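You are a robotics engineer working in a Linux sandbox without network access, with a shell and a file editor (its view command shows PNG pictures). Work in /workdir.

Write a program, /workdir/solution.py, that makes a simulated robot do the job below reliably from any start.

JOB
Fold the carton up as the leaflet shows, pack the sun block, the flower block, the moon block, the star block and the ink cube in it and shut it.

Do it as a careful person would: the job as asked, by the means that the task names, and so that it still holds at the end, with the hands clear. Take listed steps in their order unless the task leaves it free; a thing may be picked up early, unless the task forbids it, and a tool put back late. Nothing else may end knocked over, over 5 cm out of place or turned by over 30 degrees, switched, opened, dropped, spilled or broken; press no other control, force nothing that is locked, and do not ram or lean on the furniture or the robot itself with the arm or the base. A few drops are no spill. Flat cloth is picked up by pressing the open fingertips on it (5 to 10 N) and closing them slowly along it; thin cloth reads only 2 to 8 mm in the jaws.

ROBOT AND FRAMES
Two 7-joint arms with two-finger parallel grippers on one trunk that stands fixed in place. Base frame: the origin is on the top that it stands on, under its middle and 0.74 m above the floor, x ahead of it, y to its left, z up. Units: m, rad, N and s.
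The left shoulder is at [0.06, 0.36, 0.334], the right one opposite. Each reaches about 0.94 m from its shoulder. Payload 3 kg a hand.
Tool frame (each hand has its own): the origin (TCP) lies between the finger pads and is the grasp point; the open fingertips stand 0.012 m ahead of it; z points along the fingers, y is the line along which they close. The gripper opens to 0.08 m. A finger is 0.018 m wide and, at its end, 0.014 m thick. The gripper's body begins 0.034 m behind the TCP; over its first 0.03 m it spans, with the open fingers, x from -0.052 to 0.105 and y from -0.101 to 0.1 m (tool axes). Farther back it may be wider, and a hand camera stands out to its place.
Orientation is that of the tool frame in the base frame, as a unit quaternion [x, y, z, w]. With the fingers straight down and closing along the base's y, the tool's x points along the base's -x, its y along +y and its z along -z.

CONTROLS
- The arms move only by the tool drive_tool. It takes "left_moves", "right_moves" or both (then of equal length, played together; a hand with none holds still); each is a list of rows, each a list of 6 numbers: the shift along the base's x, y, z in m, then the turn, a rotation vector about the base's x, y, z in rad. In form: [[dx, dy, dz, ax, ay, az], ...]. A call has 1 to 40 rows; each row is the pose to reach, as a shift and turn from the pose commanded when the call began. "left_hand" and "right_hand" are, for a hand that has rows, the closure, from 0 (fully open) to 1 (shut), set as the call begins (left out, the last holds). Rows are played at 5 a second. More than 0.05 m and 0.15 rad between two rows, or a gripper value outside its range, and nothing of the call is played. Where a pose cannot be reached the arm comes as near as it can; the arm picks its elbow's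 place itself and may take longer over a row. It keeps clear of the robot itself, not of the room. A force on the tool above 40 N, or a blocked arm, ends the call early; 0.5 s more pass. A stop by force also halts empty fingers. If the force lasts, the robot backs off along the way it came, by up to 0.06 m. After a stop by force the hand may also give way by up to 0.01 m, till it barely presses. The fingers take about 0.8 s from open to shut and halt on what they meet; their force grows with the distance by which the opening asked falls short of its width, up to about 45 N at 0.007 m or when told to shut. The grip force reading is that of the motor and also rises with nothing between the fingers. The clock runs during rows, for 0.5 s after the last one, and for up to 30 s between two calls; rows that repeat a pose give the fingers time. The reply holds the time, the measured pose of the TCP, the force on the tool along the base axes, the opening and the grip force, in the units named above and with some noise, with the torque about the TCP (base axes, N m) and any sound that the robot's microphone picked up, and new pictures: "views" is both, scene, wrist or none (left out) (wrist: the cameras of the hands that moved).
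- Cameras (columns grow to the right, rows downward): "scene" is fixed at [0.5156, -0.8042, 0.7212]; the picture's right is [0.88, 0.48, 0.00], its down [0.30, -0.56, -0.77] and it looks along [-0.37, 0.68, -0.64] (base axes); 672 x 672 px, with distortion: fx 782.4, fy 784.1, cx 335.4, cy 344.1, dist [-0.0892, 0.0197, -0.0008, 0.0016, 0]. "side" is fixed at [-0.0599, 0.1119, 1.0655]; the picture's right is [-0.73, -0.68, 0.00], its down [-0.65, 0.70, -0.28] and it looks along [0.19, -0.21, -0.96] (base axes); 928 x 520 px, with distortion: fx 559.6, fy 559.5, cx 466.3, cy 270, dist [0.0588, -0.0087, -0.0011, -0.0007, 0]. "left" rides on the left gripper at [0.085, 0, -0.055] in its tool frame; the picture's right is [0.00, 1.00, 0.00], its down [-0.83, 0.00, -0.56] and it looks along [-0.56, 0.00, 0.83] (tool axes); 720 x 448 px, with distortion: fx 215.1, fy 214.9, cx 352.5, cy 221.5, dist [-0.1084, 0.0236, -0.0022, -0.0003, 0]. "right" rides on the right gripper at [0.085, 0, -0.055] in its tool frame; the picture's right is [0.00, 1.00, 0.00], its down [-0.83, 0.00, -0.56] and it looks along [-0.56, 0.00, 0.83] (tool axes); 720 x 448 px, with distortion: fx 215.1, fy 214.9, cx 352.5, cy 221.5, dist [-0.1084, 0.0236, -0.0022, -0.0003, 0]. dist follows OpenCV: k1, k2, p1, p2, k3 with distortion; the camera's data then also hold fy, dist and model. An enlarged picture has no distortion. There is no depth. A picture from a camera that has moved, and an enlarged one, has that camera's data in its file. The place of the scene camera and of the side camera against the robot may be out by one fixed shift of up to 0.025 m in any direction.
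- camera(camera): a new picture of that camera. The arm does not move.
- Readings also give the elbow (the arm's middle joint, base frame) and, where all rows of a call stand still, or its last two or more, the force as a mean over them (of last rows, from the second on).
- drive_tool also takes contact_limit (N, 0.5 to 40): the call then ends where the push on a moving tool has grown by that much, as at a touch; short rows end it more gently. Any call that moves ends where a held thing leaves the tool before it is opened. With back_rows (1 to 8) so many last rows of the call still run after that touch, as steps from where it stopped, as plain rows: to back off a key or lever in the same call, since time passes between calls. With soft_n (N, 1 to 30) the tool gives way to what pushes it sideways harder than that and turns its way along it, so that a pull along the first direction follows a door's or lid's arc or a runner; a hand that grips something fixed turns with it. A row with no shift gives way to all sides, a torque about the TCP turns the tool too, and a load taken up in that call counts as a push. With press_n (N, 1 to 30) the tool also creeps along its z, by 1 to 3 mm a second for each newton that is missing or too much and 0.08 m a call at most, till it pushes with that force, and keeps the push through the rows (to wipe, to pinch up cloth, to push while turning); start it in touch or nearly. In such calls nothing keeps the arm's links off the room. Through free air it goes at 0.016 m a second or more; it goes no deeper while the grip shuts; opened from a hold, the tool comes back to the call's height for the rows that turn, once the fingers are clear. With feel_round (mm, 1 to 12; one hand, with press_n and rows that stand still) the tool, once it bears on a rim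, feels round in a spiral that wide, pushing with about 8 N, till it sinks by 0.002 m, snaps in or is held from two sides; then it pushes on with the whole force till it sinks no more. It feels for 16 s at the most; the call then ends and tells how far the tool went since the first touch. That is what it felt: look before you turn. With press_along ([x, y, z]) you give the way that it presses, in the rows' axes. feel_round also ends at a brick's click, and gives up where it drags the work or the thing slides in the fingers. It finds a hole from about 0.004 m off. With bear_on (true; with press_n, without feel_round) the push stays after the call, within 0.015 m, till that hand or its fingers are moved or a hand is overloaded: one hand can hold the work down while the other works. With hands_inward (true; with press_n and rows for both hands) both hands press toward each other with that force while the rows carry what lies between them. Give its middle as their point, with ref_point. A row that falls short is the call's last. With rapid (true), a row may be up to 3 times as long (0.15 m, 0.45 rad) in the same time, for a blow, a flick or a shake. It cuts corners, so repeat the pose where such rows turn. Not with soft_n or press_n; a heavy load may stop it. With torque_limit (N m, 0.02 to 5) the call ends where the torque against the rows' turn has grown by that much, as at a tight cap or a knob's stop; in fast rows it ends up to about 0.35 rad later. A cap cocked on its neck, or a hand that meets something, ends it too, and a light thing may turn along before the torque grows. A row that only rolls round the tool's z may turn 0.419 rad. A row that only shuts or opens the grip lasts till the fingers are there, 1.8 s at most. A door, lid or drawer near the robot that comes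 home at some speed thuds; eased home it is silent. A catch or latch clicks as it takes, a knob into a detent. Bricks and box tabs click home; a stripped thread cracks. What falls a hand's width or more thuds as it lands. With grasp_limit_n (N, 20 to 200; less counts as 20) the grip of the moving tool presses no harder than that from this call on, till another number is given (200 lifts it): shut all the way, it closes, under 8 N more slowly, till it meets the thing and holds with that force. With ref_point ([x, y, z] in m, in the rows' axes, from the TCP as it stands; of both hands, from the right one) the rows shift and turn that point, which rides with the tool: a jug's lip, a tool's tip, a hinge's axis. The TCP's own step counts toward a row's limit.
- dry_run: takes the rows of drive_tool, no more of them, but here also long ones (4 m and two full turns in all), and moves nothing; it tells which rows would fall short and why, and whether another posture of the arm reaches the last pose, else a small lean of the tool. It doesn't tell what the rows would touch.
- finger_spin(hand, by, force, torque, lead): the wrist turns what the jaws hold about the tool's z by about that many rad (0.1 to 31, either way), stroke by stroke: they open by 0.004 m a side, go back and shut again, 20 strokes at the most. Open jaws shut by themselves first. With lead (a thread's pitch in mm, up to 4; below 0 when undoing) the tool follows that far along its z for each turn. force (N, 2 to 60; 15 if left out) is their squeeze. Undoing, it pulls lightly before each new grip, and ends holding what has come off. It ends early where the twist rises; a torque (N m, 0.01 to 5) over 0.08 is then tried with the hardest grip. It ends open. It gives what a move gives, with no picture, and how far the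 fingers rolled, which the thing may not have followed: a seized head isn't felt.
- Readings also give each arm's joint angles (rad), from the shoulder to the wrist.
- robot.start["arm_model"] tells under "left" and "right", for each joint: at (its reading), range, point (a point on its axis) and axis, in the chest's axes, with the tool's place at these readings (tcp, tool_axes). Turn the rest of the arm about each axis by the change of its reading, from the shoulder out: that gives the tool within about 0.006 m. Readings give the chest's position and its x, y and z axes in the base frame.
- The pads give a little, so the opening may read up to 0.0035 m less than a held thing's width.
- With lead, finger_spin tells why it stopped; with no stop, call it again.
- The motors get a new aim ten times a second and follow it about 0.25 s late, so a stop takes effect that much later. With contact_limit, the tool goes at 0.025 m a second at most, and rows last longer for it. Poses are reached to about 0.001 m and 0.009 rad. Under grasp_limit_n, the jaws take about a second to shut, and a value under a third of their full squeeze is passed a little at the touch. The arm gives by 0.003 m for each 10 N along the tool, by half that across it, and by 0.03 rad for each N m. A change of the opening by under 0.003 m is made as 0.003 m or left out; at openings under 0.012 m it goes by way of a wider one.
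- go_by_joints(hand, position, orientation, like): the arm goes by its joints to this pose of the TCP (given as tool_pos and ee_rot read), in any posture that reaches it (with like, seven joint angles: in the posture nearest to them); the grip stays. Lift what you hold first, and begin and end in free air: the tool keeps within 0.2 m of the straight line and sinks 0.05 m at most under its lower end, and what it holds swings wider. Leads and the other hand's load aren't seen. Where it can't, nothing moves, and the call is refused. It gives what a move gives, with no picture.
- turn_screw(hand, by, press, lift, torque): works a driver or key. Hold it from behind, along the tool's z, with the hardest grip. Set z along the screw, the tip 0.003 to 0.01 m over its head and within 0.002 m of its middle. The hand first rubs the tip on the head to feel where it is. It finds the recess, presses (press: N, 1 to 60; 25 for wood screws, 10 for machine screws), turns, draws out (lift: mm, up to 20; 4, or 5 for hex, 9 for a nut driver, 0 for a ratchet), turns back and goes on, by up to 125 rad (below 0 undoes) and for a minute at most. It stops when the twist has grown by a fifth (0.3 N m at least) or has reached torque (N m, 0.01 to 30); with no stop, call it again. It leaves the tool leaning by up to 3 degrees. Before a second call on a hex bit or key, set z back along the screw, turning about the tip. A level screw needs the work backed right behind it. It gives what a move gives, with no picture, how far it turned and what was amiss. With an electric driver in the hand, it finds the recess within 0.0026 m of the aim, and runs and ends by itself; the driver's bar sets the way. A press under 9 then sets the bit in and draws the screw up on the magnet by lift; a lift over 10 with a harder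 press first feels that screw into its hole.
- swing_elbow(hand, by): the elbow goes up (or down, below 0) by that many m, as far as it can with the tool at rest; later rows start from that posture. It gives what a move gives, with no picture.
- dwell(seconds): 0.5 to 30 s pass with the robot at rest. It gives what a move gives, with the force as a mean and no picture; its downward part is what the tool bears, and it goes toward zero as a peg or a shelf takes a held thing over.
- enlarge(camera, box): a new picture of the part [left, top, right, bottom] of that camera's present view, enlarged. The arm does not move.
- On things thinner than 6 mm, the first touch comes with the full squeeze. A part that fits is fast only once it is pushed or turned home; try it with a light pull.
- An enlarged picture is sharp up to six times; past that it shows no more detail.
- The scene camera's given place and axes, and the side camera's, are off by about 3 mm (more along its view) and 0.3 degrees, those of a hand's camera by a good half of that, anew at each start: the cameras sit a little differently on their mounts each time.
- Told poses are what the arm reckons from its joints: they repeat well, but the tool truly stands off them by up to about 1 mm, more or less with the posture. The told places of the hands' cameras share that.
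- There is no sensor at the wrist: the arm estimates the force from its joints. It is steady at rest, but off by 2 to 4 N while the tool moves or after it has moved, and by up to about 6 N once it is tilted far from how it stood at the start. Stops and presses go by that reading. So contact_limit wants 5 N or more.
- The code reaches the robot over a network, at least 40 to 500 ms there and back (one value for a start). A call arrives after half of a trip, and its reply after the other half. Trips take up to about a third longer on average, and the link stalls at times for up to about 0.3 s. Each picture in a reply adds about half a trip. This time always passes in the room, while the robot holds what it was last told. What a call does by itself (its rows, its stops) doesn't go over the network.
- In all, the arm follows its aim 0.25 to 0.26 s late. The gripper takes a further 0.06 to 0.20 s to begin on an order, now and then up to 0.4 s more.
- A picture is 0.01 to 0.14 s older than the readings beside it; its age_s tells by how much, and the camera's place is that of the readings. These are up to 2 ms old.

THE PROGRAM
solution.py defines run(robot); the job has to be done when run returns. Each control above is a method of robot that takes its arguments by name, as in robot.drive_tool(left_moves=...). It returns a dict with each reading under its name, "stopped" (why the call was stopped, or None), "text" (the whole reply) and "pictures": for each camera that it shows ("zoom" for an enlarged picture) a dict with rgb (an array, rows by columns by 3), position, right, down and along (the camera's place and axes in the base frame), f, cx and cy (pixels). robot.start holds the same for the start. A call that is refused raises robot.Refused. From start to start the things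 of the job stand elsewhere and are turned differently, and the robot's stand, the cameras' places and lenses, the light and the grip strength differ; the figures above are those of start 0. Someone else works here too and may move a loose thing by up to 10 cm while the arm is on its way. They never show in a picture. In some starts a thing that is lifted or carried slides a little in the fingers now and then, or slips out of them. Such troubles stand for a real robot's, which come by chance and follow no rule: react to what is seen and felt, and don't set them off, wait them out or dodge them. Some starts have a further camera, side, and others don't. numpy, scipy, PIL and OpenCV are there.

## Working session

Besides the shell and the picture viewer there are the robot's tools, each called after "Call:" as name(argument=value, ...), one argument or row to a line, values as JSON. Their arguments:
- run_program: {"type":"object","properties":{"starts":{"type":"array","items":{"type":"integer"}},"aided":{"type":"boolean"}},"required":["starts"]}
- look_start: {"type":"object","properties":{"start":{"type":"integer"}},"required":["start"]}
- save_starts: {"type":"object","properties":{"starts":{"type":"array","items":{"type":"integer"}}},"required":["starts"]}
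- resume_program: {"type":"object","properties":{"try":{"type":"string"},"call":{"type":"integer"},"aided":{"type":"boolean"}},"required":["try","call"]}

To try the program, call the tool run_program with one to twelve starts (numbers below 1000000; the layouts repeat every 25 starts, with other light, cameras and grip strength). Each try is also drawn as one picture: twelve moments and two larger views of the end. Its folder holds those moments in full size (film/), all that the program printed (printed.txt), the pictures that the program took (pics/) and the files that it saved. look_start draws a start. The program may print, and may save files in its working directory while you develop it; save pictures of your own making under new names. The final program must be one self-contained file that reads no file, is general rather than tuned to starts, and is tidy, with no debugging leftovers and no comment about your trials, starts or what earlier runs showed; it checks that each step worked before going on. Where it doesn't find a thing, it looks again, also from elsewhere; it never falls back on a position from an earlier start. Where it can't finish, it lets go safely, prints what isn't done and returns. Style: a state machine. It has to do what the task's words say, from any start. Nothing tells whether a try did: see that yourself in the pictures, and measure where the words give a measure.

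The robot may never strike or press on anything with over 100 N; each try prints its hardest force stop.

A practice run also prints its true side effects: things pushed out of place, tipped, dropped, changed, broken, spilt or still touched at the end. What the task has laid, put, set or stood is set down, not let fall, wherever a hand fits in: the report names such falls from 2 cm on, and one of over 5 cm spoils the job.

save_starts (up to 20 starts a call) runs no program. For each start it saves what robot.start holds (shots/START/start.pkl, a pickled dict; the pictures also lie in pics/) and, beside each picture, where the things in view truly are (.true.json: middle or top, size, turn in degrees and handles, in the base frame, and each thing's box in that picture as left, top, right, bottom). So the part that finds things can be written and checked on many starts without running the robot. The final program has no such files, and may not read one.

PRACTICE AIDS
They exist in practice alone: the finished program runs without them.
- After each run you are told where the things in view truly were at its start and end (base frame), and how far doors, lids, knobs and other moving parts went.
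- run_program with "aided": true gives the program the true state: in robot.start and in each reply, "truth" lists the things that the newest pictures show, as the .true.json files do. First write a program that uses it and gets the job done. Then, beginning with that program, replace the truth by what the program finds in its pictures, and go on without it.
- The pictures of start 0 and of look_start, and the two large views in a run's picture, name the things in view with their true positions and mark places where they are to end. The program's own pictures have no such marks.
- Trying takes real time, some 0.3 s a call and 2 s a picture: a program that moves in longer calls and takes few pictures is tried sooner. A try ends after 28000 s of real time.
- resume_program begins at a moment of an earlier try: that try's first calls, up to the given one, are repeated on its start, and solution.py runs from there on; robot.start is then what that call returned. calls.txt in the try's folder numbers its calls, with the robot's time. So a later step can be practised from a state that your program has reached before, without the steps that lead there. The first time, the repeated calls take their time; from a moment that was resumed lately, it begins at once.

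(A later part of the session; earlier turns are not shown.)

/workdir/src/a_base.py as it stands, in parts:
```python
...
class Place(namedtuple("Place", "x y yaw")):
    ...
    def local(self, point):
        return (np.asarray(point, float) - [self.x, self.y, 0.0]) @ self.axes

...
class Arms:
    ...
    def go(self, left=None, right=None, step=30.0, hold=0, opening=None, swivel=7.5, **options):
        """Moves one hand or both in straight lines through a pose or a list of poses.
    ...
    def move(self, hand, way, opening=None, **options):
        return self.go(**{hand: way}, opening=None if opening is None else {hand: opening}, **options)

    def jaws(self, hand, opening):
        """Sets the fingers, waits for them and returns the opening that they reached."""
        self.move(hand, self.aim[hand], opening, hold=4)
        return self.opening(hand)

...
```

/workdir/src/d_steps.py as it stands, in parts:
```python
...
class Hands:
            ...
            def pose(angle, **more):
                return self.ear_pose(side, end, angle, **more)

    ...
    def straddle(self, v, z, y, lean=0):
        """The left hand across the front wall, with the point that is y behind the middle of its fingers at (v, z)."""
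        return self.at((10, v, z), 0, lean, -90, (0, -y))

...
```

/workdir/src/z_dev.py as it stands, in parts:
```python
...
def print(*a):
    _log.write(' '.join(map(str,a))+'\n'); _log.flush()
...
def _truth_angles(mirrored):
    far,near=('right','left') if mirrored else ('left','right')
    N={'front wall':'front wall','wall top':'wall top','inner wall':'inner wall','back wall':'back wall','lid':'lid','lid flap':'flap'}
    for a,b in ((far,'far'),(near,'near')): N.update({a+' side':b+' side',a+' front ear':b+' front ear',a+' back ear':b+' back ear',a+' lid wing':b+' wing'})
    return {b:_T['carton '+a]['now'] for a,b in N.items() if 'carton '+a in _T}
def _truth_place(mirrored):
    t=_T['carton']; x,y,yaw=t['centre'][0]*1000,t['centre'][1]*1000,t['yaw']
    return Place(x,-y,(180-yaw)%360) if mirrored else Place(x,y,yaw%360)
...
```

Call:
run_program(
  starts=[251,274,301,324,326,349,254,271,257,264],
  aided=true,
)

```text
start 251: the program ran to its end; ended at 1004 s after 403 calls; force stops 0; side effects: none; picture: runs/089_start251/film.png
truly, at the start (base frame, m): carton middle [0.144, 0.151, 0.002], turned -4.0 degrees; sun block middle [0.251, -0.142, 0.014], turned 88.0 degrees; carton inside top [0.144, 0.153, 0.003], turned -4.0 degrees; flower block middle [0.19, -0.14, 0.014], turned 88.0 degrees; moon block middle [0.068, -0.134, 0.014], turned 88.0 degrees; star block middle [0.007, -0.132, 0.014], turned 88.0 degrees; ink cube middle [0.129, -0.137, 0.014], turned 88.0 degrees; desk fan vanes middle [0.65, -0.733, 0.325], turned to 0.0 degrees (shut 0.0, open 180.0); desk fan speed dial middle [0.65, -0.705, 0.107], turned to 0.0 degrees (shut 0.0, open 120.0); desk fan middle [0.65, -0.775, 0.26], turned 180.0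 degrees; carton right front ear middle [0.243, 0.047, 0.002], turned to -0.0 degrees (shut 90.0, open 0.0); carton right side middle [0.25, 0.144, 0.002], turned to -0.0 degrees (shut 90.0, open 0.0); carton right back ear middle [0.256, 0.24, 0.002], turned to 0.0 degrees (shut 90.0, open 0.0)
truly, at the end (base frame, m): carton middle [0.195, 0.054, 0.002], turned -20.0 degrees; sun block middle [0.212, 0.011, 0.013], turned -20.0 degrees; carton inside top [0.196, 0.056, 0.003], turned -20.0 degrees; flower block middle [0.154, 0.032, 0.013], turned -21.0 degrees; moon block middle [0.219, 0.046, 0.013], turned 71.0 degrees; star block middle [0.172, 0.064, 0.013], turned 70.0 degrees; ink cube middle [0.205, 0.09, 0.013], turned 70.0 degrees; folded yellow t-shirt middle [0.087, 0.585, 0.031], turned 91.0 degrees; folded yellow t-shirt middle [0.077, 0.581, 0.01], turned 89.0 degrees; carton right front ear middle [0.221, -0.028, 0.025], turned to 89.6 degrees (shut 90.0, open 0.0); order tray middle [0.13, -0.134, 0.005], turned 178.0 degrees
truly, parts that move: desk fan vanes turns from 0 (shut) to 180 (open) degrees: 0 at the start, 0 to 0 on the way, 0 at the end; desk fan speed dial turns from 0 (shut) to 120 (open) degrees: 0 at the start, 0 to 0 on the way, 0 at the end; carton right front ear turns from 90 (shut) to 0 (open) degrees: -0 at the start, -1.4 to 140.4 on the way, 89.6 at the end; carton right side turns from 90 (shut) to 0 (open) degrees: -0 at the start, -0 to 135.5 on the way, 91.4 at the end; carton right back ear turns from 90 (shut) to 0 (open) degrees: 0 at the start, -1.6 to 142.1 on the way, 89.5 at the end; carton inner wall turns from 90 (shut) to 0 (open) degrees: 0 at the start, 0 to 107.1 on the way, 93.5 at the end; carton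 wall top turns from 90 (shut) to 0 (open) degrees: -0 at the start, -0.3 to 97.5 on the way, 85.6 at the end; carton front wall turns from 90 (shut) to 0 (open) degrees: -0 at the start, -0 to 90.6 on the way, 89.4 at the end

start 274: the program ran to its end; ended at 1034 s after 405 calls; force stops 0; side effects: none; picture: runs/089_start274/film.png
truly, at the start (base frame, m): carton middle [0.169, 0.13, 0.002], turned 15.0 degrees; sun block middle [0.24, -0.138, 0.014], turned 96.0 degrees; carton inside top [0.169, 0.132, 0.003], turned 15.0 degrees; flower block middle [0.179, -0.144, 0.014], turned 96.0 degrees; moon block middle [0.058, -0.155, 0.014], turned 96.0 degrees; star block middle [-0.003, -0.161, 0.014], turned 96.0 degrees; ink cube middle [0.119, -0.15, 0.014], turned 96.0 degrees; desk fan vanes middle [0.65, -0.733, 0.325], turned to 0.0 degrees (shut 0.0, open 180.0); desk fan speed dial middle [0.65, -0.705, 0.107], turned to 0.0 degrees (shut 0.0, open 120.0); desk fan middle [0.65, -0.775, 0.26], turned 180.0 degrees; carton right front ear middle [0.297, 0.064, 0.002], turned to -0.0 degrees (shut 90.0, open 0.0); carton right side middle [0.272, 0.158, 0.002], turned to 0.0 degrees (shut 90.0, open 0.0)
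truly, at the end (base frame, m): carton middle [0.195, 0.045, 0.002], turned -17.0 degrees; sun block middle [0.21, 0.001, 0.013], turned -16.0 degrees; carton inside top [0.195, 0.047, 0.003], turned -17.0 degrees; flower block middle [0.158, 0.02, 0.013], turned -17.0 degrees; moon block middle [0.222, 0.039, 0.013], turned 73.0 degrees; star block middle [0.168, 0.054, 0.013], turned 73.0 degrees; ink cube middle [0.205, 0.081, 0.013], turned 73.0 degrees; folded yellow t-shirt middle [0.087, 0.585, 0.031], turned 91.0 degrees; folded yellow t-shirt middle [0.077, 0.581, 0.01], turned 89.0 degrees; carton right front ear middle [0.224, -0.035, 0.026], turned to 89.6 degrees (shut 90.0, open 0.0); carton wall top middle [0.174, -0.02, 0.051], turned to 85.9 degrees (shut 90.0, open 0.0); order tray middle [0.118, -0.147, 0.005], turned -174.0 degrees
truly, parts that move: desk fan vanes turns from 0 (shut) to 180 (open) degrees: 0 at the start, 0 to 0 on the way, 0 at the end; desk fan speed dial turns from 0 (shut) to 120 (open) degrees: 0 at the start, 0 to 0 on the way, 0 at the end; carton right front ear turns from 90 (shut) to 0 (open) degrees: -0 at the start, -2 to 142.1 on the way, 89.6 at the end; carton right side turns from 90 (shut) to 0 (open) degrees: 0 at the start, 0 to 136 on the way, 90.1 at the end; carton inner wall turns from 90 (shut) to 0 (open) degrees: 0 at the start, 0 to 106.7 on the way, 93.2 at the end; carton wall top turns from 90 (shut) to 0 (open) degrees: -0 at the start, -0.2 to 97.4 on the way, 85.9 at the end; carton front wall turns from 90 (shut) to 0 (open) degrees: -0 at the start, -0 to 90.6 on the way, 89.4 at the end; carton left front ear turns from 90 (shut) to 0 (open) degrees: -0 at the start, -1.2 to 151.6 on the way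, 89.6 at the end

start 301: the program ran to its end; ended at 907 s after 413 calls; force stops 0; side effects: none; picture: runs/089_start301/film.png
truly, at the start (base frame, m): carton middle [0.144, 0.151, 0.002], turned -4.0 degrees; sun block middle [0.251, -0.142, 0.014], turned 88.0 degrees; carton inside top [0.144, 0.153, 0.003], turned -4.0 degrees; flower block middle [0.19, -0.14, 0.014], turned 88.0 degrees; moon block middle [0.068, -0.134, 0.014], turned 88.0 degrees; ink cube middle [0.129, -0.137, 0.014], turned 88.0 degrees; desk fan vanes middle [0.65, -0.733, 0.325], turned to 0.0 degrees (shut 0.0, open 180.0); desk fan speed dial middle [0.65, -0.705, 0.107], turned to 0.0 degrees (shut 0.0, open 120.0)
truly, at the end (base frame, m): carton middle [0.193, 0.045, 0.002], turned -17.0 degrees; sun block middle [0.209, 0.003, 0.013], turned -16.0 degrees; carton inside top [0.194, 0.046, 0.003], turned -17.0 degrees; flower block middle [0.155, 0.02, 0.013], turned -17.0 degrees; moon block middle [0.22, 0.04, 0.013], turned 73.0 degrees; ink cube middle [0.203, 0.081, 0.013], turned 73.0 degrees; folded yellow t-shirt middle [0.087, 0.585, 0.031], turned 91.0 degrees; folded yellow t-shirt middle [0.077, 0.581, 0.01], turned 89.0 degrees; carton right front ear middle [0.224, -0.036, 0.026], turned to 89.6 degrees (shut 90.0, open 0.0); order tray middle [0.129, -0.135, 0.005], turned 178.0 degrees; carton wall top middle [0.174, -0.021, 0.051], turned to 82.0 degrees (shut 90.0, open 0.0)
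truly, parts that move: desk fan vanes turns from 0 (shut) to 180 (open) degrees: 0 at the start, 0 to 0 on the way, 0 at the end; desk fan speed dial turns from 0 (shut) to 120 (open) degrees: 0 at the start, 0 to 0 on the way, 0 at the end; carton right front ear turns from 90 (shut) to 0 (open) degrees: -0 at the start, -2.1 to 143.6 on the way, 89.6 at the end; carton inner wall turns from 90 (shut) to 0 (open) degrees: 0 at the start, 0 to 108.2 on the way, 97.1 at the end; carton wall top turns from 90 (shut) to 0 (open) degrees: -0 at the start, -0.2 to 90.1 on the way, 82 at the end; carton front wall turns from 90 (shut) to 0 (open) degrees: -0 at the start, -0.1 to 90.6 on the way, 89.5 at the end; carton right side turns from 90 (shut) to 0 (open) degrees: -0 at the start, -0 to 136.1 on the way, 89.6 at the end; carton right lid wing turns from 90 (shut) to 0 (open) degrees: 0 at the start, 0 to 157.9 on the way, 94 at the end

start 324: the program ran to its end; ended at 946 s after 370 calls; force stops 5, the hardest at 48 N; side effects: order tray was pushed out of place; picture: runs/089_start324/film.png
truly, at the start (base frame, m): carton middle [0.169, 0.13, 0.002], turned 15.0 degrees; sun block middle [0.24, -0.138, 0.014], turned 96.0 degrees; carton inside top [0.169, 0.132, 0.003], turned 15.0 degrees; flower block middle [0.179, -0.144, 0.014], turned 96.0 degrees; moon block middle [0.058, -0.155, 0.014], turned 96.0 degrees; star block middle [-0.003, -0.161, 0.014], turned 96.0 degrees; ink cube middle [0.119, -0.15, 0.014], turned 96.0 degrees; desk fan vanes middle [0.65, -0.733, 0.325], turned to 0.0 degrees (shut 0.0, open 180.0); carton right front ear middle [0.297, 0.064, 0.002], turned to -0.0 degrees (shut 90.0, open 0.0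); carton right side middle [0.272, 0.158, 0.002], turned to 0.0 degrees (shut 90.0, open 0.0); desk fan speed dial middle [0.65, -0.705, 0.107], turned to 0.0 degrees (shut 0.0, open 120.0)
truly, at the end (base frame, m): carton middle [0.262, 0.117, 0.002], turned 0.0 degrees; sun block middle [0.314, -0.212, 0.014], turned 90.0 degrees; carton inside top [0.262, 0.119, 0.003], turned 0.0 degrees; flower block middle [0.253, -0.212, 0.014], turned 90.0 degrees; moon block middle [0.131, -0.211, 0.014], turned 90.0 degrees; star block middle [0.07, -0.211, 0.014], turned 90.0 degrees; ink cube middle [0.192, -0.212, 0.014], turned 90.0 degrees; carton lid flap middle [0.264, 0.391, 0.002], turned to 0.3 degrees (shut 90.0, open 0.0); carton right lid wing middle [0.359, 0.307, 0.002], turned to -0.0 degrees (shut 90.0, open 0.0); carton lid middle [0.263, 0.305, 0.002], turned to 0.1 degrees (shut 90.0, open 0.0); order tray middle [0.192, -0.211, 0.005], turned 180.0 degrees; folded yellow t-shirt middle [0.087, 0.585, 0.031], turned 91.0 degrees; carton left lid wing middle [0.168, 0.308, 0.002], turned to 0.3 degrees (shut 90.0, open 0.0); carton right back ear middle [0.321, 0.189, 0.03], turned to 82.0 degrees (shut 90.0, open 0.0); folded yellow t-shirt middle [0.077, 0.581, 0.01], turned 89.0 degrees; carton back wall middle [0.263, 0.214, 0.002], turned to -0.1 degrees (shut 90.0, open 0.0)
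truly, parts that move: desk fan vanes turns from 0 (shut) to 180 (open) degrees: 0 at the start, 0 to 0 on the way, 0 at the end; carton right front ear turns from 90 (shut) to 0 (open) degrees: -0 at the start, -2 to 142.3 on the way, 84.5 at the end; carton right side turns from 90 (shut) to 0 (open) degrees: 0 at the start, -0.1 to 136 on the way, 81.1 at the end; desk fan speed dial turns from 0 (shut) to 120 (open) degrees: 0 at the start, 0 to 0 on the way, 0 at the end; carton inner wall turns from 90 (shut) to 0 (open) degrees: 0 at the start, 0 to 121.9 on the way, 37.6 at the end; carton wall top turns from 90 (shut) to 0 (open) degrees: -0 at the start, -0.3 to 87.5 on the way, 60.4 at the end; carton front wall turns from 90 (shut) to 0 (open) degrees: -0 at the start, -0 to 90.6 on the way, 44 at the end; carton left front ear turns from 90 (shut) to 0 (open) degrees: -0 at the start, -1.1 to 150.4 on the way, 89.5 at the end

start 326: the program ran to its end; ended at 956 s after 424 calls; force stops 0; side effects: none; picture: runs/089_start326/film.png
truly, at the start (base frame, m): carton middle [0.144, 0.151, 0.002], turned -4.0 degrees; sun block middle [0.251, -0.142, 0.014], turned 88.0 degrees; carton inside top [0.144, 0.153, 0.003], turned -4.0 degrees; flower block middle [0.19, -0.14, 0.014], turned 88.0 degrees; moon block middle [0.068, -0.134, 0.014], turned 88.0 degrees; star block middle [0.007, -0.132, 0.014], turned 88.0 degrees; ink cube middle [0.129, -0.137, 0.014], turned 88.0 degrees; desk fan vanes middle [0.65, -0.733, 0.325], turned to 0.0 degrees (shut 0.0, open 180.0); desk fan speed dial middle [0.65, -0.705, 0.107], turned to 0.0 degrees (shut 0.0, open 120.0); desk fan middle [0.65, -0.775, 0.26], turned 180.0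 degrees
truly, at the end (base frame, m): carton middle [0.195, 0.043, 0.002], turned -17.0 degrees; sun block middle [0.211, 0.0, 0.013], turned -16.0 degrees; carton inside top [0.195, 0.045, 0.003], turned -17.0 degrees; flower block middle [0.158, 0.017, 0.013], turned -16.0 degrees; moon block middle [0.221, 0.036, 0.013], turned 73.0 degrees; star block middle [0.168, 0.051, 0.013], turned 75.0 degrees; ink cube middle [0.205, 0.079, 0.013], turned 74.0 degrees; folded yellow t-shirt middle [0.087, 0.585, 0.031], turned 91.0 degrees; folded yellow t-shirt middle [0.077, 0.581, 0.01], turned 89.0 degrees; carton right front ear middle [0.225, -0.037, 0.026], turned to 89.6 degrees (shut 90.0, open 0.0); carton wall top middle [0.175, -0.022, 0.051], turned to 83.8 degrees (shut 90.0, open 0.0); order tray middle [0.129, -0.137, 0.005], turned 178.0 degrees
truly, parts that move: desk fan vanes turns from 0 (shut) to 180 (open) degrees: 0 at the start, 0 to 0 on the way, 0 at the end; desk fan speed dial turns from 0 (shut) to 120 (open) degrees: 0 at the start, 0 to 0 on the way, 0 at the end; carton right front ear turns from 90 (shut) to 0 (open) degrees: -0 at the start, -2 to 141.5 on the way, 89.6 at the end; carton inner wall turns from 90 (shut) to 0 (open) degrees: 0 at the start, 0 to 109.4 on the way, 95.3 at the end; carton wall top turns from 90 (shut) to 0 (open) degrees: -0 at the start, -0.2 to 97.7 on the way, 83.8 at the end; carton front wall turns from 90 (shut) to 0 (open) degrees: -0 at the start, -0 to 90.5 on the way, 89.4 at the end; carton right side turns from 90 (shut) to 0 (open) degrees: -0 at the start, -0 to 136 on the way, 90.3 at the end; carton right lid wing turns from 90 (shut) to 0 (open) degrees: 0 at the start, 0 to 156.9 on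 the way, 93.4 at the end

start 349: the program ran to its end; ended at 983 s after 384 calls; force stops 5, the hardest at 48 N; side effects: order tray was pushed out of place; picture: runs/089_start349/film.png
truly, at the start (base frame, m): carton middle [0.169, 0.13, 0.002], turned 15.0 degrees; sun block middle [0.24, -0.138, 0.014], turned 96.0 degrees; carton inside top [0.169, 0.132, 0.003], turned 15.0 degrees; flower block middle [0.179, -0.144, 0.014], turned 96.0 degrees; moon block middle [0.058, -0.155, 0.014], turned 96.0 degrees; star block middle [-0.003, -0.161, 0.014], turned 96.0 degrees; ink cube middle [0.119, -0.15, 0.014], turned 96.0 degrees; desk fan speed dial middle [0.65, -0.705, 0.107], turned to 0.0 degrees (shut 0.0, open 120.0); desk fan vanes middle [0.65, -0.733, 0.325], turned to 0.0 degrees (shut 0.0, open 180.0); carton right front ear middle [0.297, 0.064, 0.002], turned to -0.0 degrees (shut 90.0, open 0.0); carton right side middle [0.272, 0.158, 0.002], turned to 0.0 degrees (shut 90.0, open 0.0); desk fan middle [0.65, -0.775, 0.26], turned 180.0 degrees
truly, at the end (base frame, m): carton middle [0.263, 0.116, 0.002], turned 0.0 degrees; sun block middle [0.313, -0.212, 0.014], turned 90.0 degrees; carton inside top [0.263, 0.117, 0.003], turned 0.0 degrees; flower block middle [0.252, -0.212, 0.014], turned 90.0 degrees; moon block middle [0.13, -0.212, 0.014], turned 90.0 degrees; star block middle [0.069, -0.212, 0.014], turned 90.0 degrees; ink cube middle [0.191, -0.212, 0.014], turned 90.0 degrees; carton lid flap middle [0.264, 0.389, 0.002], turned to 0.4 degrees (shut 90.0, open 0.0); carton right lid wing middle [0.359, 0.306, 0.002], turned to -0.0 degrees (shut 90.0, open 0.0); carton lid middle [0.263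, 0.303, 0.002], turned to 0.0 degrees (shut 90.0, open 0.0); order tray middle [0.191, -0.212, 0.005], turned 180.0 degrees; folded yellow t-shirt middle [0.087, 0.585, 0.031], turned 91.0 degrees; carton left lid wing middle [0.168, 0.306, 0.002], turned to 0.3 degrees (shut 90.0, open 0.0); carton right back ear middle [0.321, 0.187, 0.03], turned to 82.8 degrees (shut 90.0, open 0.0); folded yellow t-shirt middle [0.077, 0.581, 0.01], turned 89.0 degrees; carton back wall middle [0.263, 0.212, 0.002], turned to -0.0 degrees (shut 90.0, open 0.0)
truly, parts that move: desk fan speed dial turns from 0 (shut) to 120 (open) degrees: 0 at the start, 0 to 0 on the way, 0 at the end; desk fan vanes turns from 0 (shut) to 180 (open) degrees: 0 at the start, 0 to 0 on the way, 0 at the end; carton right front ear turns from 90 (shut) to 0 (open) degrees: -0 at the start, -1.1 to 141.3 on the way, 83.9 at the end; carton right side turns from 90 (shut) to 0 (open) degrees: 0 at the start, 0 to 135.3 on the way, 80.6 at the end; carton inner wall turns from 90 (shut) to 0 (open) degrees: 0 at the start, 0 to 122.7 on the way, 34.3 at the end; carton wall top turns from 90 (shut) to 0 (open) degrees: -0 at the start, -0.1 to 90.5 on the way, 62.3 at the end; carton front wall turns from 90 (shut) to 0 (open) degrees: -0 at the start, -0 to 90.6 on the way, 44.2 at the end; carton left front ear turns from 90 (shut) to 0 (open) degrees: -0 at the start, -0.1 to 150.6 on the way, 89.7 at the end

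start 254: the program ran to its end; ended at 1019 s after 431 calls; force stops 0; side effects: none; picture: runs/089_start254/film.png
truly, at the start (base frame, m): carton middle [0.123, -0.158, 0.002], turned 151.0 degrees; sun block middle [0.071, 0.113, 0.014], turned -91.0 degrees; carton inside top [0.122, -0.16, 0.003], turned 151.0 degrees; flower block middle [0.132, 0.112, 0.014], turned -91.0 degrees; moon block middle [0.254, 0.109, 0.014], turned -91.0 degrees; star block middle [0.315, 0.107, 0.014], turned -91.0 degrees; ink cube middle [0.193, 0.11, 0.014], turned -91.0 degrees; box folding leaflet middle [0.423, -0.196, 0.133], turned -90.0 degrees; yellow t-shirt middle [0.481, 0.299, 0.036], its own corners (two of the hem, then the upper outer ends) [[0.402, 0.295, 0.005], [0.474, 0.303, 0.005], [0.53, 0.201, 0.005], [0.426, 0.376, 0.005]], the middle of its top edge [0.565, 0.276, 0.009], 20% lying open; blue basket middle [0.478, 0.29, 0.04], turned -90.0 degrees; carton left front ear middle [0.262, -0.124, 0.002], turned to -0.0 degrees (shut 90.0, open 0.0); carton left side middle [0.216, -0.209, 0.002], turned to -0.0 degrees (shut 90.0, open 0.0)
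truly, at the end (base frame, m): carton middle [0.19, -0.089, 0.002], turned -170.0 degrees; sun block middle [0.212, -0.05, 0.013], turned -81.0 degrees; carton inside top [0.19, -0.091, 0.003], turned -170.0 degrees; flower block middle [0.156, -0.058, 0.013], turned -80.0 degrees; moon block middle [0.218, -0.085, 0.013], turned 11.0 degrees; star block middle [0.162, -0.094, 0.013], turned 10.0 degrees; ink cube middle [0.197, -0.126, 0.013], turned -80.0 degrees; box folding leaflet middle [0.427, -0.193, 0.133], turned -89.0 degrees; fabric ink pad middle [0.506, -0.622, 0.015], turned -84.0 degrees; folded yellow t-shirt middle [0.163, -0.635, 0.031], turned -89.0 degrees; folded yellow t-shirt middle [0.173, -0.631, 0.01], turned -91.0 degrees; green tray middle [0.508, -0.66, 0.008], turned -87.0 degrees; fabric stamp middle [0.51, -0.7, 0.035], turned -90.0 degrees; carton left lid wing middle [0.265, -0.08, 0.034], turned to 93.9 degrees (shut 90.0, open 0.0); carton left side middle [0.27, -0.075, 0.026], turned to 89.4 degrees (shut 90.0, open 0.0); carton left back ear middle [0.255, -0.147, 0.026], turned to 89.4 degrees (shut 90.0, open 0.0)
truly, parts that move: carton left front ear turns from 90 (shut) to 0 (open) degrees: -0 at the start, -1.9 to 144.6 on the way, 89.6 at the end; carton left side turns from 90 (shut) to 0 (open) degrees: -0 at the start, -0 to 135.9 on the way, 89.4 at the end; carton inner wall turns from 90 (shut) to 0 (open) degrees: 0 at the start, 0 to 110.5 on the way, 95.2 at the end; carton wall top turns from 90 (shut) to 0 (open) degrees: -0 at the start, -0.1 to 98.2 on the way, 83.9 at the end; carton front wall turns from 90 (shut) to 0 (open) degrees: -0 at the start, -0 to 90.6 on the way, 89.4 at the end; carton right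 front ear turns from 90 (shut) to 0 (open) degrees: -0 at the start, -0.7 to 151.4 on the way, 89.6 at the end; carton left lid wing turns from 90 (shut) to 0 (open) degrees: 0 at the start, 0 to 157.8 on the way, 93.9 at the end; carton left back ear turns from 90 (shut) to 0 (open) degrees: 0 at the start, -2.5 to 140.9 on the way, 89.4 at the end

start 271: the program ran to its end; ended at 1058 s after 402 calls; force stops 0; side effects: none; picture: runs/089_start271/film.png
truly, at the start (base frame, m): carton middle [0.152, -0.149, 0.002], turned 166.0 degrees; sun block middle [0.024, 0.11, 0.014], turned -82.0 degrees; carton inside top [0.152, -0.151, 0.003], turned 166.0 degrees; flower block middle [0.084, 0.119, 0.014], turned -82.0 degrees; moon block middle [0.205, 0.137, 0.014], turned -82.0 degrees; star block middle [0.265, 0.145, 0.014], turned -82.0 degrees; ink cube middle [0.144, 0.128, 0.014], turned -82.0 degrees; box folding leaflet middle [0.432, -0.184, 0.133], turned -102.0 degrees; yellow t-shirt middle [0.481, 0.349, 0.036], its own corners (two of the hem, then the upper outer ends) [[0.402, 0.345, 0.005], [0.474, 0.353, 0.005], [0.53, 0.251, 0.005], [0.426, 0.426, 0.005]], the middle of its top edge [0.565, 0.326, 0.009], 20% lying open; blue basket middle [0.478, 0.34, 0.04], turned -90.0 degrees; carton left front ear middle [0.278, -0.08, 0.002], turned to -0.0 degrees (shut 90.0, open 0.0); carton left side middle [0.255, -0.174, 0.002], turned to -0.0 degrees (shut 90.0, open 0.0); carton left back ear middle [0.232, -0.267, 0.002], turned to 0.0 degrees (shut 90.0, open 0.0)
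truly, at the end (base frame, m): carton middle [0.196, -0.068, 0.002], turned -166.0 degrees; sun block middle [0.215, -0.027, 0.013], turned -76.0 degrees; carton inside top [0.196, -0.069, 0.003], turned -166.0 degrees; flower block middle [0.159, -0.04, 0.013], turned -76.0 degrees; moon block middle [0.223, -0.061, 0.013], turned 14.0 degrees; star block middle [0.169, -0.075, 0.013], turned 14.0 degrees; ink cube middle [0.204, -0.104, 0.013], turned -76.0 degrees; box folding leaflet middle [0.434, -0.185, 0.133], turned -102.0 degrees; fabric ink pad middle [0.506, -0.572, 0.015], turned -84.0 degrees; folded yellow t-shirt middle [0.163, -0.585, 0.031], turned -89.0 degrees; folded yellow t-shirt middle [0.173, -0.581, 0.01], turned -91.0 degrees; fabric stamp middle [0.51, -0.65, 0.035], turned -90.0 degrees; green tray middle [0.508, -0.61, 0.008], turned -87.0 degrees; carton left lid wing middle [0.27, -0.053, 0.034], turned to 92.6 degrees (shut 90.0, open 0.0); carton left back ear middle [0.265, -0.121, 0.026], turned to 89.4 degrees (shut 90.0, open 0.0); carton left side middle [0.275, -0.048, 0.026], turned to 89.6 degrees (shut 90.0, open 0.0)
truly, parts that move: carton left front ear turns from 90 (shut) to 0 (open) degrees: -0 at the start, -1.1 to 141.8 on the way, 89.6 at the end; carton left side turns from 90 (shut) to 0 (open) degrees: -0 at the start, -0 to 135.2 on the way, 89.6 at the end; carton left back ear turns from 90 (shut) to 0 (open) degrees: 0 at the start, -2.5 to 141.4 on the way, 89.4 at the end; carton left lid wing turns from 90 (shut) to 0 (open) degrees: 0 at the start, 0 to 155.4 on the way, 92.6 at the end; carton inner wall turns from 90 (shut) to 0 (open) degrees: 0 at the start, 0 to 109.1 on the way, 93.3 at the end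; carton wall top turns from 90 (shut) to 0 (open) degrees: -0 at the start, -0.3 to 97.9 on the way, 85.8 at the end; carton front wall turns from 90 (shut) to 0 (open) degrees: -0 at the start, -0 to 90.5 on the way, 89.4 at the end; carton lid flap turns from 90 (shut) to 0 (open) degrees: 0 at the start, 0 to 116.2 on the way, 88.1 at the end

start 257: the program ran to its end; ended at 1028 s after 413 calls; force stops 0; side effects: none; picture: runs/089_start257/film.png
truly, at the start (base frame, m): carton middle [0.107, -0.188, 0.002], turned 162.0 degrees; sun block middle [0.035, 0.104, 0.014], turned -85.0 degrees; carton inside top [0.107, -0.19, 0.003], turned 162.0 degrees; flower block middle [0.096, 0.109, 0.014], turned -85.0 degrees; moon block middle [0.218, 0.119, 0.014], turned -85.0 degrees; star block middle [0.278, 0.125, 0.014], turned -85.0 degrees; ink cube middle [0.157, 0.114, 0.014], turned -85.0 degrees; yellow t-shirt middle [0.481, 0.3, 0.036], its own corners (two of the hem, then the upper outer ends) [[0.402, 0.295, 0.005], [0.474, 0.303, 0.005], [0.53, 0.201, 0.005], [0.426, 0.376, 0.005]], the middle of its top edge [0.565, 0.277, 0.009], 20% lying open; blue basket middle [0.478, 0.29, 0.04], turned -90.0 degrees; box folding leaflet middle [0.401, -0.256, 0.133], turned -91.0 degrees; carton left front ear middle [0.238, -0.129, 0.002], turned to -0.0 degrees (shut 90.0, open 0.0); carton left side middle [0.208, -0.222, 0.002], turned to -0.0 degrees (shut 90.0, open 0.0); order tray middle [0.157, 0.114, 0.005], turned 5.0 degrees
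truly, at the end (base frame, m): carton middle [0.195, -0.07, 0.002], turned -166.0 degrees; sun block middle [0.214, -0.028, 0.013], turned -75.0 degrees; carton inside top [0.196, -0.072, 0.003], turned -166.0 degrees; flower block middle [0.159, -0.041, 0.013], turned -76.0 degrees; moon block middle [0.221, -0.063, 0.013], turned 14.0 degrees; star block middle [0.167, -0.076, 0.013], turned 14.0 degrees; ink cube middle [0.204, -0.106, 0.013], turned -76.0 degrees; box folding leaflet middle [0.408, -0.254, 0.133], turned -91.0 degrees; fabric ink pad middle [0.506, -0.622, 0.015], turned -84.0 degrees; folded yellow t-shirt middle [0.163, -0.635, 0.031], turned -89.0 degrees; folded yellow t-shirt middle [0.173, -0.631, 0.01], turned -91.0 degrees; green tray middle [0.508, -0.66, 0.008], turned -87.0 degrees; fabric stamp middle [0.51, -0.7, 0.035], turned -90.0 degrees; carton left lid wing middle [0.27, -0.055, 0.032], turned to 92.8 degrees (shut 90.0, open 0.0); carton left back ear middle [0.265, -0.123, 0.026], turned to 89.4 degrees (shut 90.0, open 0.0); carton left side middle [0.274, -0.05, 0.026], turned to 89.7 degrees (shut 90.0, open 0.0)
truly, parts that move: carton left front ear turns from 90 (shut) to 0 (open) degrees: -0 at the start, -1.5 to 148.5 on the way, 89.6 at the end; carton left side turns from 90 (shut) to 0 (open) degrees: -0 at the start, -0 to 135.6 on the way, 89.7 at the end; carton inner wall turns from 90 (shut) to 0 (open) degrees: 0 at the start, 0 to 107.9 on the way, 91 at the end; carton wall top turns from 90 (shut) to 0 (open) degrees: -0 at the start, -0.2 to 98.5 on the way, 88.1 at the end; carton front wall turns from 90 (shut) to 0 (open) degrees: -0 at the start, -0 to 90.6 on the way, 89.4 at the end; carton left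 lid wing turns from 90 (shut) to 0 (open) degrees: 0 at the start, 0 to 155.9 on the way, 92.8 at the end; carton left back ear turns from 90 (shut) to 0 (open) degrees: 0 at the start, -3.4 to 142.5 on the way, 89.4 at the end; carton right front ear turns from 90 (shut) to 0 (open) degrees: -0 at the start, -1.1 to 147 on the way, 89.6 at the end

start 264: the program ran to its end; ended at 1033 s after 402 calls; force stops 0; side effects: none; picture: runs/089_start264/film.png
truly, at the start (base frame, m): carton middle [0.207, -0.119, 0.002], turned 167.0 degrees; sun block middle [0.071, 0.15, 0.014], turned -101.0 degrees; carton inside top [0.207, -0.121, 0.003], turned 167.0 degrees; flower block middle [0.131, 0.138, 0.014], turned -101.0 degrees; moon block middle [0.251, 0.115, 0.014], turned -101.0 degrees; star block middle [0.311, 0.103, 0.014], turned -101.0 degrees; ink cube middle [0.191, 0.127, 0.014], turned -101.0 degrees; box folding leaflet middle [0.519, -0.086, 0.133], turned -91.0 degrees; yellow t-shirt middle [0.481, 0.349, 0.036], its own corners (two of the hem, then the upper outer ends) [[0.402, 0.345, 0.005], [0.474, 0.353, 0.005], [0.53, 0.251, 0.005], [0.426, 0.426, 0.005]], the middle of its top edge [0.565, 0.326, 0.009], 20% lying open; blue basket middle [0.478, 0.34, 0.04], turned -90.0 degrees; carton left front ear middle [0.332, -0.047, 0.002], turned to -0.0 degrees (shut 90.0, open 0.0); carton left side middle [0.311, -0.142, 0.002], turned to -0.0 degrees (shut 90.0, open 0.0); carton left back ear middle [0.29, -0.236, 0.002], turned to 0.0 degrees (shut 90.0, open 0.0)
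truly, at the end (base frame, m): carton middle [0.196, -0.068, 0.002], turned -165.0 degrees; sun block middle [0.215, -0.026, 0.013], turned -76.0 degrees; carton inside top [0.196, -0.069, 0.003], turned -165.0 degrees; flower block middle [0.161, -0.039, 0.013], turned -76.0 degrees; moon block middle [0.224, -0.059, 0.013], turned 15.0 degrees; star block middle [0.17, -0.076, 0.013], turned 16.0 degrees; ink cube middle [0.206, -0.104, 0.013], turned -76.0 degrees; box folding leaflet middle [0.522, -0.087, 0.133], turned -91.0 degrees; fabric ink pad middle [0.506, -0.572, 0.015], turned -84.0 degrees; folded yellow t-shirt middle [0.163, -0.585, 0.031], turned -89.0 degrees; folded yellow t-shirt middle [0.173, -0.581, 0.01], turned -91.0 degrees; fabric stamp middle [0.51, -0.65, 0.035], turned -90.0 degrees; green tray middle [0.508, -0.61, 0.008], turned -87.0 degrees; carton left lid wing middle [0.27, -0.052, 0.032], turned to 92.7 degrees (shut 90.0, open 0.0); carton left back ear middle [0.265, -0.12, 0.026], turned to 89.4 degrees (shut 90.0, open 0.0); carton left side middle [0.275, -0.047, 0.026], turned to 89.5 degrees (shut 90.0, open 0.0)
truly, parts that move: carton left front ear turns from 90 (shut) to 0 (open) degrees: -0 at the start, -0.6 to 140.6 on the way, 89.6 at the end; carton left side turns from 90 (shut) to 0 (open) degrees: -0 at the start, -0 to 134.8 on the way, 89.5 at the end; carton left back ear turns from 90 (shut) to 0 (open) degrees: 0 at the start, -2.7 to 141.7 on the way, 89.4 at the end; carton left lid wing turns from 90 (shut) to 0 (open) degrees: 0 at the start, 0 to 155.7 on the way, 92.7 at the end; carton wall top turns from 90 (shut) to 0 (open) degrees: -0 at the start, -0.3 to 97.4 on the way, 87.2 at the end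; carton inner wall turns from 90 (shut) to 0 (open) degrees: 0 at the start, 0 to 108.1 on the way, 91.9 at the end; carton front wall turns from 90 (shut) to 0 (open) degrees: -0 at the start, -0 to 90.6 on the way, 89.4 at the end; carton right front ear turns from 90 (shut) to 0 (open) degrees: -0 at the start, -0 to 151.4 on the way, 89.6 at the end
```

```bash
cd /workdir; ./sm 089 8; ./lg 089_start324 | sed -n '/fold_front/,$p' | head -40
```

```text
== 089_start251 09:18-09:40 404 calls; surve1 tray2 blank4 sides2 ears5 front2 wings3 back3 flap2 pack6 shut2 back2 tray2 leafl1 
== 089_start254 09:17-09:41 432 calls; surve1 leafl2 tray2 blank3 sides2 ears5 front2 wings3 back3 flap2 pack6 shut2 back2 tray2 leafl2 
== 089_start257 09:17-09:41 414 calls; surve1 leafl2 tray2 blank3 sides2 ears5 front2 wings3 back3 flap2 pack6 shut2 back2 tray2 leafl2 
== 089_start264 09:17-09:41 403 calls; surve1 leafl2 tray2 blank2 sides2 ears5 front2 wings3 back3 flap2 pack6 shut2 back2 tray2 leafl2 
== 089_start271 09:18-09:41 403 calls; surve1 leafl2 tray2 blank2 sides2 ears5 front2 wings3 back3 flap2 pack6 shut2 back2 tray2 leafl2 
== 089_start274 09:18-09:40 406 calls; surve1 tray2 blank5 sides2 ears5 front2 wings3 back3 flap2 pack6 shut2 back2 tray2 leafl1 
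== 089_start301 09:18-09:39 414 calls; surve1 tray2 blank6 sides2 ears5 front2 wings3 back3 flap2 pack6 shut2 back2 tray2 leafl1 
== 089_start324 09:18-09:40 371 calls; surve1 tray2 blank3 sides2 ears5 front6 
#246 TROUBLE fold_front: stopped in row 13 (right hand): the force on the tool passed its limit at 46 N (the readings are from aft
#275 TROUBLE fold_front: stopped in row 13 (right hand): the force on the tool passed its limit at 46 N (the readings are from aft
#304 TROUBLE fold_front: stopped in row 13 (right hand): the force on the tool passed its limit at 45 N (the readings are from aft
#333 TROUBLE fold_front: stopped in row 13 (right hand): the force on the tool passed its limit at 48 N (the readings are from aft
#362 TROUBLE fold_front: stopped in row 13 (right hand): the force on the tool passed its limit at 43 N (the readings are from aft
#370 too often fold_front
== 089_start326 09:17-09:39 425 calls; surve1 tray2 blank7 sides2 ears5 front2 wings3 back3 flap2 pack6 shut2 back2 tray2 leafl1 
== 089_start349 09:18-09:42 385 calls; surve1 tray2 blank4 sides2 ears5 front6 
#260 TROUBLE fold_front: stopped in row 13 (right hand): the force on the tool passed its limit at 43 N (the readings are from aft
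#289 TROUBLE fold_front: stopped in row 13 (right hand): the force on the tool passed its limit at 48 N (the readings are from aft
#318 TROUBLE fold_front: stopped in row 13 (right hand): the force on the tool passed its limit at 41 N (the readings are from aft
#347 TROUBLE fold_front: stopped in row 13 (right hand): the force on the tool passed its limit at 46 N (the readings are from aft
#376 TROUBLE fold_front: stopped in row 13 (right hand): the force on the tool passed its limit at 48 N (the readings are from aft
#384 too often fold_front
#142 STATE fold_front
#143   see [278.  -11.5 180.5] q=0.57 ns=82 nfe=88 nbe=90 fs=78 ffe=85 fbe=83 | err [-1.   0.5  0.5] 
#227   see [ 261.5 -120.8  179.8] q=0.61 fw=75 wt=30 iw=26 ns=81 nfe=88 nbe=90 fs=82 ffe=85 fbe=83 | err [ 0.5  0.2 -0.2] fw:49 iw:73
#246 drive r=253,53,63 F=-3,-6,8 op=47 STOP stopped in row 13 (right hand): the force on the tool passed its limit at 46 N (the readings are from after the stop); t
#246 TROUBLE fold_front: stopped in row 13 (right hand): the force on the tool passed its limit at 46 N (the readings are from after the stop); the commanded pose is now the measured one
#256   see [ 263.2 -117.5  179.9] q=0.60 fw=80 wt=15 iw=15 ns=81 nfe=88 nbe=90 fs=82 ffe=85 fbe=83 | err [ 0.2 -0.5 -0.1] fw:43 wt:53 iw:41
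#275 drive r=253,55,65 F=-4,-6,8 op=46 STOP stopped in row 13 (right hand): the force on the tool passed its limit at 46 N (the readings are from after the stop); t
#275 TROUBLE fold_front: stopped in row 13 (right hand): the force on the tool passed its limit at 46 N (the readings are from after the stop); the commanded pose is now the measured one
#285   see [ 261.  -116.2  180.6] q=0.60 fw=50 wt=45 iw=43 ns=82 nfe=88 nbe=90 fs=81 ffe=85 fbe=83 | err [-2.  -0.2  0.6] fw:44 wt:57
#304 drive r=253,56,65 F=-1,-5,7 op=46 STOP stopped in row 13 (right hand): the force on the tool passed its limit at 45 N (the readings are from after the stop); t
#304 TROUBLE fold_front: stopped in row 13 (right hand): the force on the tool passed its limit at 45 N (the readings are from after the stop); the commanded pose is now the measured one
#314   see [ 261.8 -117.8  180.3] q=0.62 fw=50 wt=45 iw=45 ns=82 nfe=88 nbe=90 fs=81 ffe=85 fbe=83 | err [-1.2  0.2  0.3] fw:44 wt:58 iw:40
#333 drive r=253,57,65 F=-4,-7,9 op=46 STOP stopped in row 13 (right hand): the force on the tool passed its limit at 48 N (the readings are from after the stop); t
#333 TROUBLE fold_front: stopped in row 13 (right hand): the force on the tool passed its limit at 48 N (the readings are from after the stop); the commanded pose is now the measured one
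#343   see [ 261.  -117.2  180.6] q=0.63 fw=85 wt=15 iw=16 ns=83 nfe=88 nbe=90 fs=80 ffe=85 fbe=83 | err [-2.  -0.2  0.6] fw:45 wt:60 iw:38
#362 drive r=253,56,65 F=-3,-6,7 op=46 STOP stopped in row 13 (right hand): the force on the tool passed its limit at 43 N (the readings are from after the stop); t
#362 TROUBLE fold_front: stopped in row 13 (right hand): the force on the tool passed its limit at 43 N (the readings are from after the stop); the commanded pose is now the measured one
#370 too often fold_front
```

```bash
cd /workdir; ./lg 089_start324 143 227 | head -90 | cut -c1-120; echo; n=$(./lg 089_start274 | grep 'STATE fold_front' | head -1 | cut -d' ' -f1 | tr -d '#'); ./lg 089_start274 $n $((n+60)) | sed -n '18,62p' | cut -c1-120
```

```text
/workdir/runs/089_start324
#143 enlar
  see [278.  -11.5 180.5] q=0.57 ns=82 nfe=88 nbe=90 fs=78 ffe=85 fbe=83 | err [-1.   0.5  0.5] 
#144 go_by r=380,-300,330 F=-1,-0,-1 op=56
#145 go_by l=367,60,140 F=-0,-0,-5 op=0
#146 drive l=367,61,82 F=1,1,-3 op=30
#147 drive l=367,60,44 F=1,-2,-3 op=30
#148 drive l=360,61,44 F=-1,-1,-3 op=3
#149 drive l=343,165,58 F=-2,-1,-2 op=3
#150 go_by r=317,-84,140 F=-1,-2,1 op=56
#151 drive r=318,-83,17 F=-1,-2,-0 op=0
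#152 drive r=317,-69,16 F=-2,-11,-1 op=0
#153 drive l=345,168,43 F=1,7,2 op=3 r=317,-64,33 F=-1,-9,0 op=0
#154 drive r=317,32,106 F=-1,-4,-1 op=0
#155 drive r=307,72,64 F=-4,-3,7 op=0
#156 dwell
#157 drive r=317,-37,81 F=0,0,-0 op=0
#158 drive l=344,165,44 F=-1,-0,-2 op=3 r=318,-54,110 F=-1,-1,-3 op=0
#159 go_by r=252,-47,123 F=0,-1,-1 op=0
#160 drive r=252,-48,94 F=-2,-1,0 op=46
#161 drive r=252,37,68 F=-2,-2,2 op=46
#162 drive r=252,62,40 F=-1,-2,3 op=46
#163 drive l=344,164,44 F=-0,-1,-1 op=32
#164 drive l=387,209,103 F=0,-0,-3 op=32
#165 drive r=252,59,39 F=-1,-2,0 op=36
#166 drive r=252,56,36 F=-1,0,4 op=26
#167 drive r=253,52,31 F=-1,-1,3 op=21
#168 drive r=252,55,25 F=-1,-3,2 op=29
#169 drive r=252,45,25 F=-0,-2,-1 op=9
#170 drive r=252,45,25 F=0,-2,-0 op=14
#171 drive r=253,46,21 F=-4,-5,17 op=14
#172 drive r=252,55,24 F=-1,-2,-1 op=28
#173 drive r=252,45,25 F=-2,0,-0 op=9
#174 drive r=252,45,25 F=-2,-0,-0 op=14
#175 drive r=253,46,21 F=-4,-6,17 op=14
#176 drive r=252,55,24 F=-0,-2,-2 op=27
#177 drive r=252,45,25 F=-0,-1,-1 op=9
#178 drive r=252,45,25 F=-1,-1,-1 op=14
#179 drive r=253,46,21 F=-1,-4,17 op=14
#180 drive r=252,55,25 F=-1,-4,-1 op=26
#181 drive r=252,45,25 F=0,-1,-0 op=9
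#182 drive r=252,45,26 F=1,-2,-0 op=14
#183 drive r=253,46,21 F=-1,-5,17 op=14
#184 drive r=252,55,24 F=0,-2,-1 op=28
#185 drive r=252,45,25 F=-0,-1,-1 op=9
#186 drive r=252,45,25 F=-1,-1,-1 op=14
#187 drive r=253,45,21 F=-2,-6,17 op=14
#188 drive r=252,55,24 F=-0,-2,-0 op=28
#189 drive r=252,46,25 F=-1,-1,-1 op=9
#190 drive r=252,46,25 F=-2,-1,-0 op=14
#191 drive r=253,46,21 F=-1,-7,18 op=14
#192 drive r=252,55,24 F=0,-2,-0 op=27
#193 drive r=252,46,25 F=-2,-2,-1 op=9
#194 drive r=252,46,25 F=-1,-2,-1 op=14
#195 drive r=253,46,21 F=-3,-6,17 op=14
#196 drive r=252,55,24 F=-1,-2,-1 op=28
#197 drive r=252,45,25 F=0,-1,0 op=9
#198 drive r=252,45,25 F=-0,-1,0 op=14
#199 drive r=253,46,21 F=-2,-8,17 op=14
#200 drive r=252,55,25 F=-1,-2,-0 op=28
#201 drive r=252,45,25 F=-2,-0,-1 op=9
#202 drive r=252,45,25 F=-2,-0,-1 op=14
#203 drive r=252,46,21 F=-2,-7,18 op=14
#204 drive r=252,55,24 F=-0,-3,-1 op=28
#205 drive r=252,45,26 F=-1,-1,0 op=9
#206 drive r=252,45,25 F=-1,-1,0 op=14
#207 drive r=252,46,21 F=-5,-6,19 op=14
#208 drive r=252,55,24 F=-1,-2,-1 op=28
#209 drive r=252,45,25 F=-1,-1,-2 op=9
#210 drive r=252,45,25 F=-1,-1,-2 op=14
#211 drive r=253,45,21 F=-4,-5,17 op=14
#212 drive r=252,55,24 F=-1,-2,-0 op=27
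#213 drive r=252,45,25 F=0,0,0 op=9
#214 drive r=252,45,25 F=-1,-0,-1 op=13
#215 drive r=253,46,21 F=-4,-7,18 op=14
#216 drive r=252,55,24 F=-1,-3,0 op=26
#217 drive r=252,47,27 F=-1,0,-1 op=50
#218 drive r=252,46,93 F=-1,-2,-2 op=50
#219 drive r=262,48,83 F=-1,-2,-0 op=0
#220 drive r=262,49,72 F=-3,-1,6 op=0
#221 drive r=262,48,63 F=-3,-3,16 op=0
#222 drive r=262,46,83 F=-2,-2,-3 op=0
STATE fold_front
#223 drive l=387,208,141 F=1,-1,-3 op=32
#224 go_by l=350,480,330 F=-2,-1,-2 op=32
#225 drive r=262,47,140 F=-1,-1,-1 op=0
#226 go_by r=287,150,260 F=-1,-0,-1 op=0
#227 enlar

#171 drive r=306,72,64 F=-7,-6,10 op=0
#172 dwell
#173 drive r=317,-38,81 F=-2,-2,-0 op=0
#174 drive l=344,165,44 F=1,-2,1 op=2 r=317,-54,110 F=-2,-3,1 op=0
#175 go_by r=252,-47,123 F=-3,-2,-1 op=0
#176 drive r=251,-48,95 F=-4,-2,-0 op=46
#177 drive r=252,36,67 F=-4,-1,2 op=46
#178 drive r=252,61,40 F=-2,-2,5 op=46
#179 drive l=344,165,45 F=2,-2,-1 op=32
#180 drive l=386,208,103 F=1,-1,1 op=32
#181 drive r=252,58,39 F=-2,0,3 op=35
#182 drive r=252,56,36 F=-5,-1,2 op=27 STOP stopped in row 2 (right hand): the held thing left the tool; the commanded p
#183 drive r=252,56,36 F=-6,0,6 op=27
#184 drive r=252,52,32 F=-2,-2,7 op=22
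#185 drive r=252,54,26 F=-2,-2,4 op=28
#186 drive r=252,45,26 F=-5,-4,6 op=9
#187 drive r=252,45,25 F=-3,-2,1 op=13
#188 drive r=252,46,18 F=-4,-1,12 op=13 heard: click, click
#189 drive r=252,46,27 F=-3,-2,3 op=50
#190 drive r=252,46,93 F=-2,-2,1 op=50
#191 drive r=262,47,83 F=-4,-3,1 op=0
#192 drive r=262,47,69 F=-3,-2,1 op=0
#193 drive r=262,48,64 F=-4,-6,19 op=0
#194 drive r=262,46,83 F=-3,-4,2 op=0
STATE fold_front
STATE fold_wings
#195 drive l=386,209,140 F=2,-1,0 op=32
#196 go_by l=350,480,330 F=0,-2,-0 op=32
#197 drive r=262,47,140 F=-3,-3,1 op=0
#198 go_by r=288,150,261 F=-5,-2,-0 op=0
#199 enlar
  see [ 261.  -115.   180.2] q=0.54 fw=89 wt=86 iw=94 ns=89 nfe=90 nbe=90 fs=89 ffe=90 fbe=83 | err [-1.  -1.   0.2] 
#200 go_by r=380,-301,330 F=-1,-2,2 op=0
#201 go_by l=343,134,140 F=2,-1,-0 op=32
#202 drive l=343,135,83 F=2,0,0 op=32
#203 drive l=343,135,45 F=2,-1,1 op=32
#204 drive l=342,135,45 F=3,-1,0 op=2
#205 drive l=334,-35,46 F=2,-1,2 op=2
#206 drive l=334,-35,46 F=2,-1,2 op=30
STATE fold_wings
#207 drive l=333,-34,140 F=1,-2,-0 op=30
#208 go_by l=350,480,330 F=2,-1,-1 op=30
#209 go_by r=277,55,260 F=-5,-2,0 op=0
#210 enlar
  see [249.8  54.8 180.3] q=0.56 fw=89 wt=86 iw=94 ns=89 nfe=90 nbe=90 nw=-5 fs=89 ffe=90 fbe=83 | err [-1.2 -0.2  0.3] 
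```

```bash
cd /workdir; cat > dev/x1.py <<'E'
def pk(arms,t=''):
    arms.robot.camera(camera='scene'); arms.robot.camera(camera='right')
    P=_truth_place(arms.mirrored); A=_truth_angles(arms.mirrored)
    def loc(n):
        c=np.array(_T['carton '+n]['centre'])*1000*[1,-1 if arms.mirrored else 1,1]; return P.local(c)
    print('  PK',t,np.array(P),round(_T['carton']['centre'][2]*1000),*(f'{k[:2]+k.split()[1][0]+k[-3]}={A[k]:.1f}' for k in ('front wall','wall top','inner wall','near side','far side','near front ear','far front ear')),'iw',loc('inner wall'),'hand',P.local(arms.pose('left').position))
def experiment(job):
    arms,h=job.arms,job.hands
    pk(arms,'start')
    arms.move("left", h.straddle(-74.4, 12, -4.5), 0, hold=4); pk(arms,'squeezed')
    arms.jaws("left", 13); pk(arms,'13')
    arms.go(left=h.straddle(-70, 1.5, 0), step=1.5, hold=2, contact_limit=25); pk(arms,'pressed')
    arms.jaws("left",0); pk(arms,'shut')
    arms.jaws("left",18); pk(arms,'18')
    arms.jaws("left",0); pk(arms,'shut')
    arms.go(left=h.straddle(-70, -1.5, 0), step=1.5, hold=2, contact_limit=25); pk(arms,'pressed more')
    arms.jaws("left",18); pk(arms,'18')
E
./mx 089_start324 168 dev/x1.py
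```

```text
ok
```

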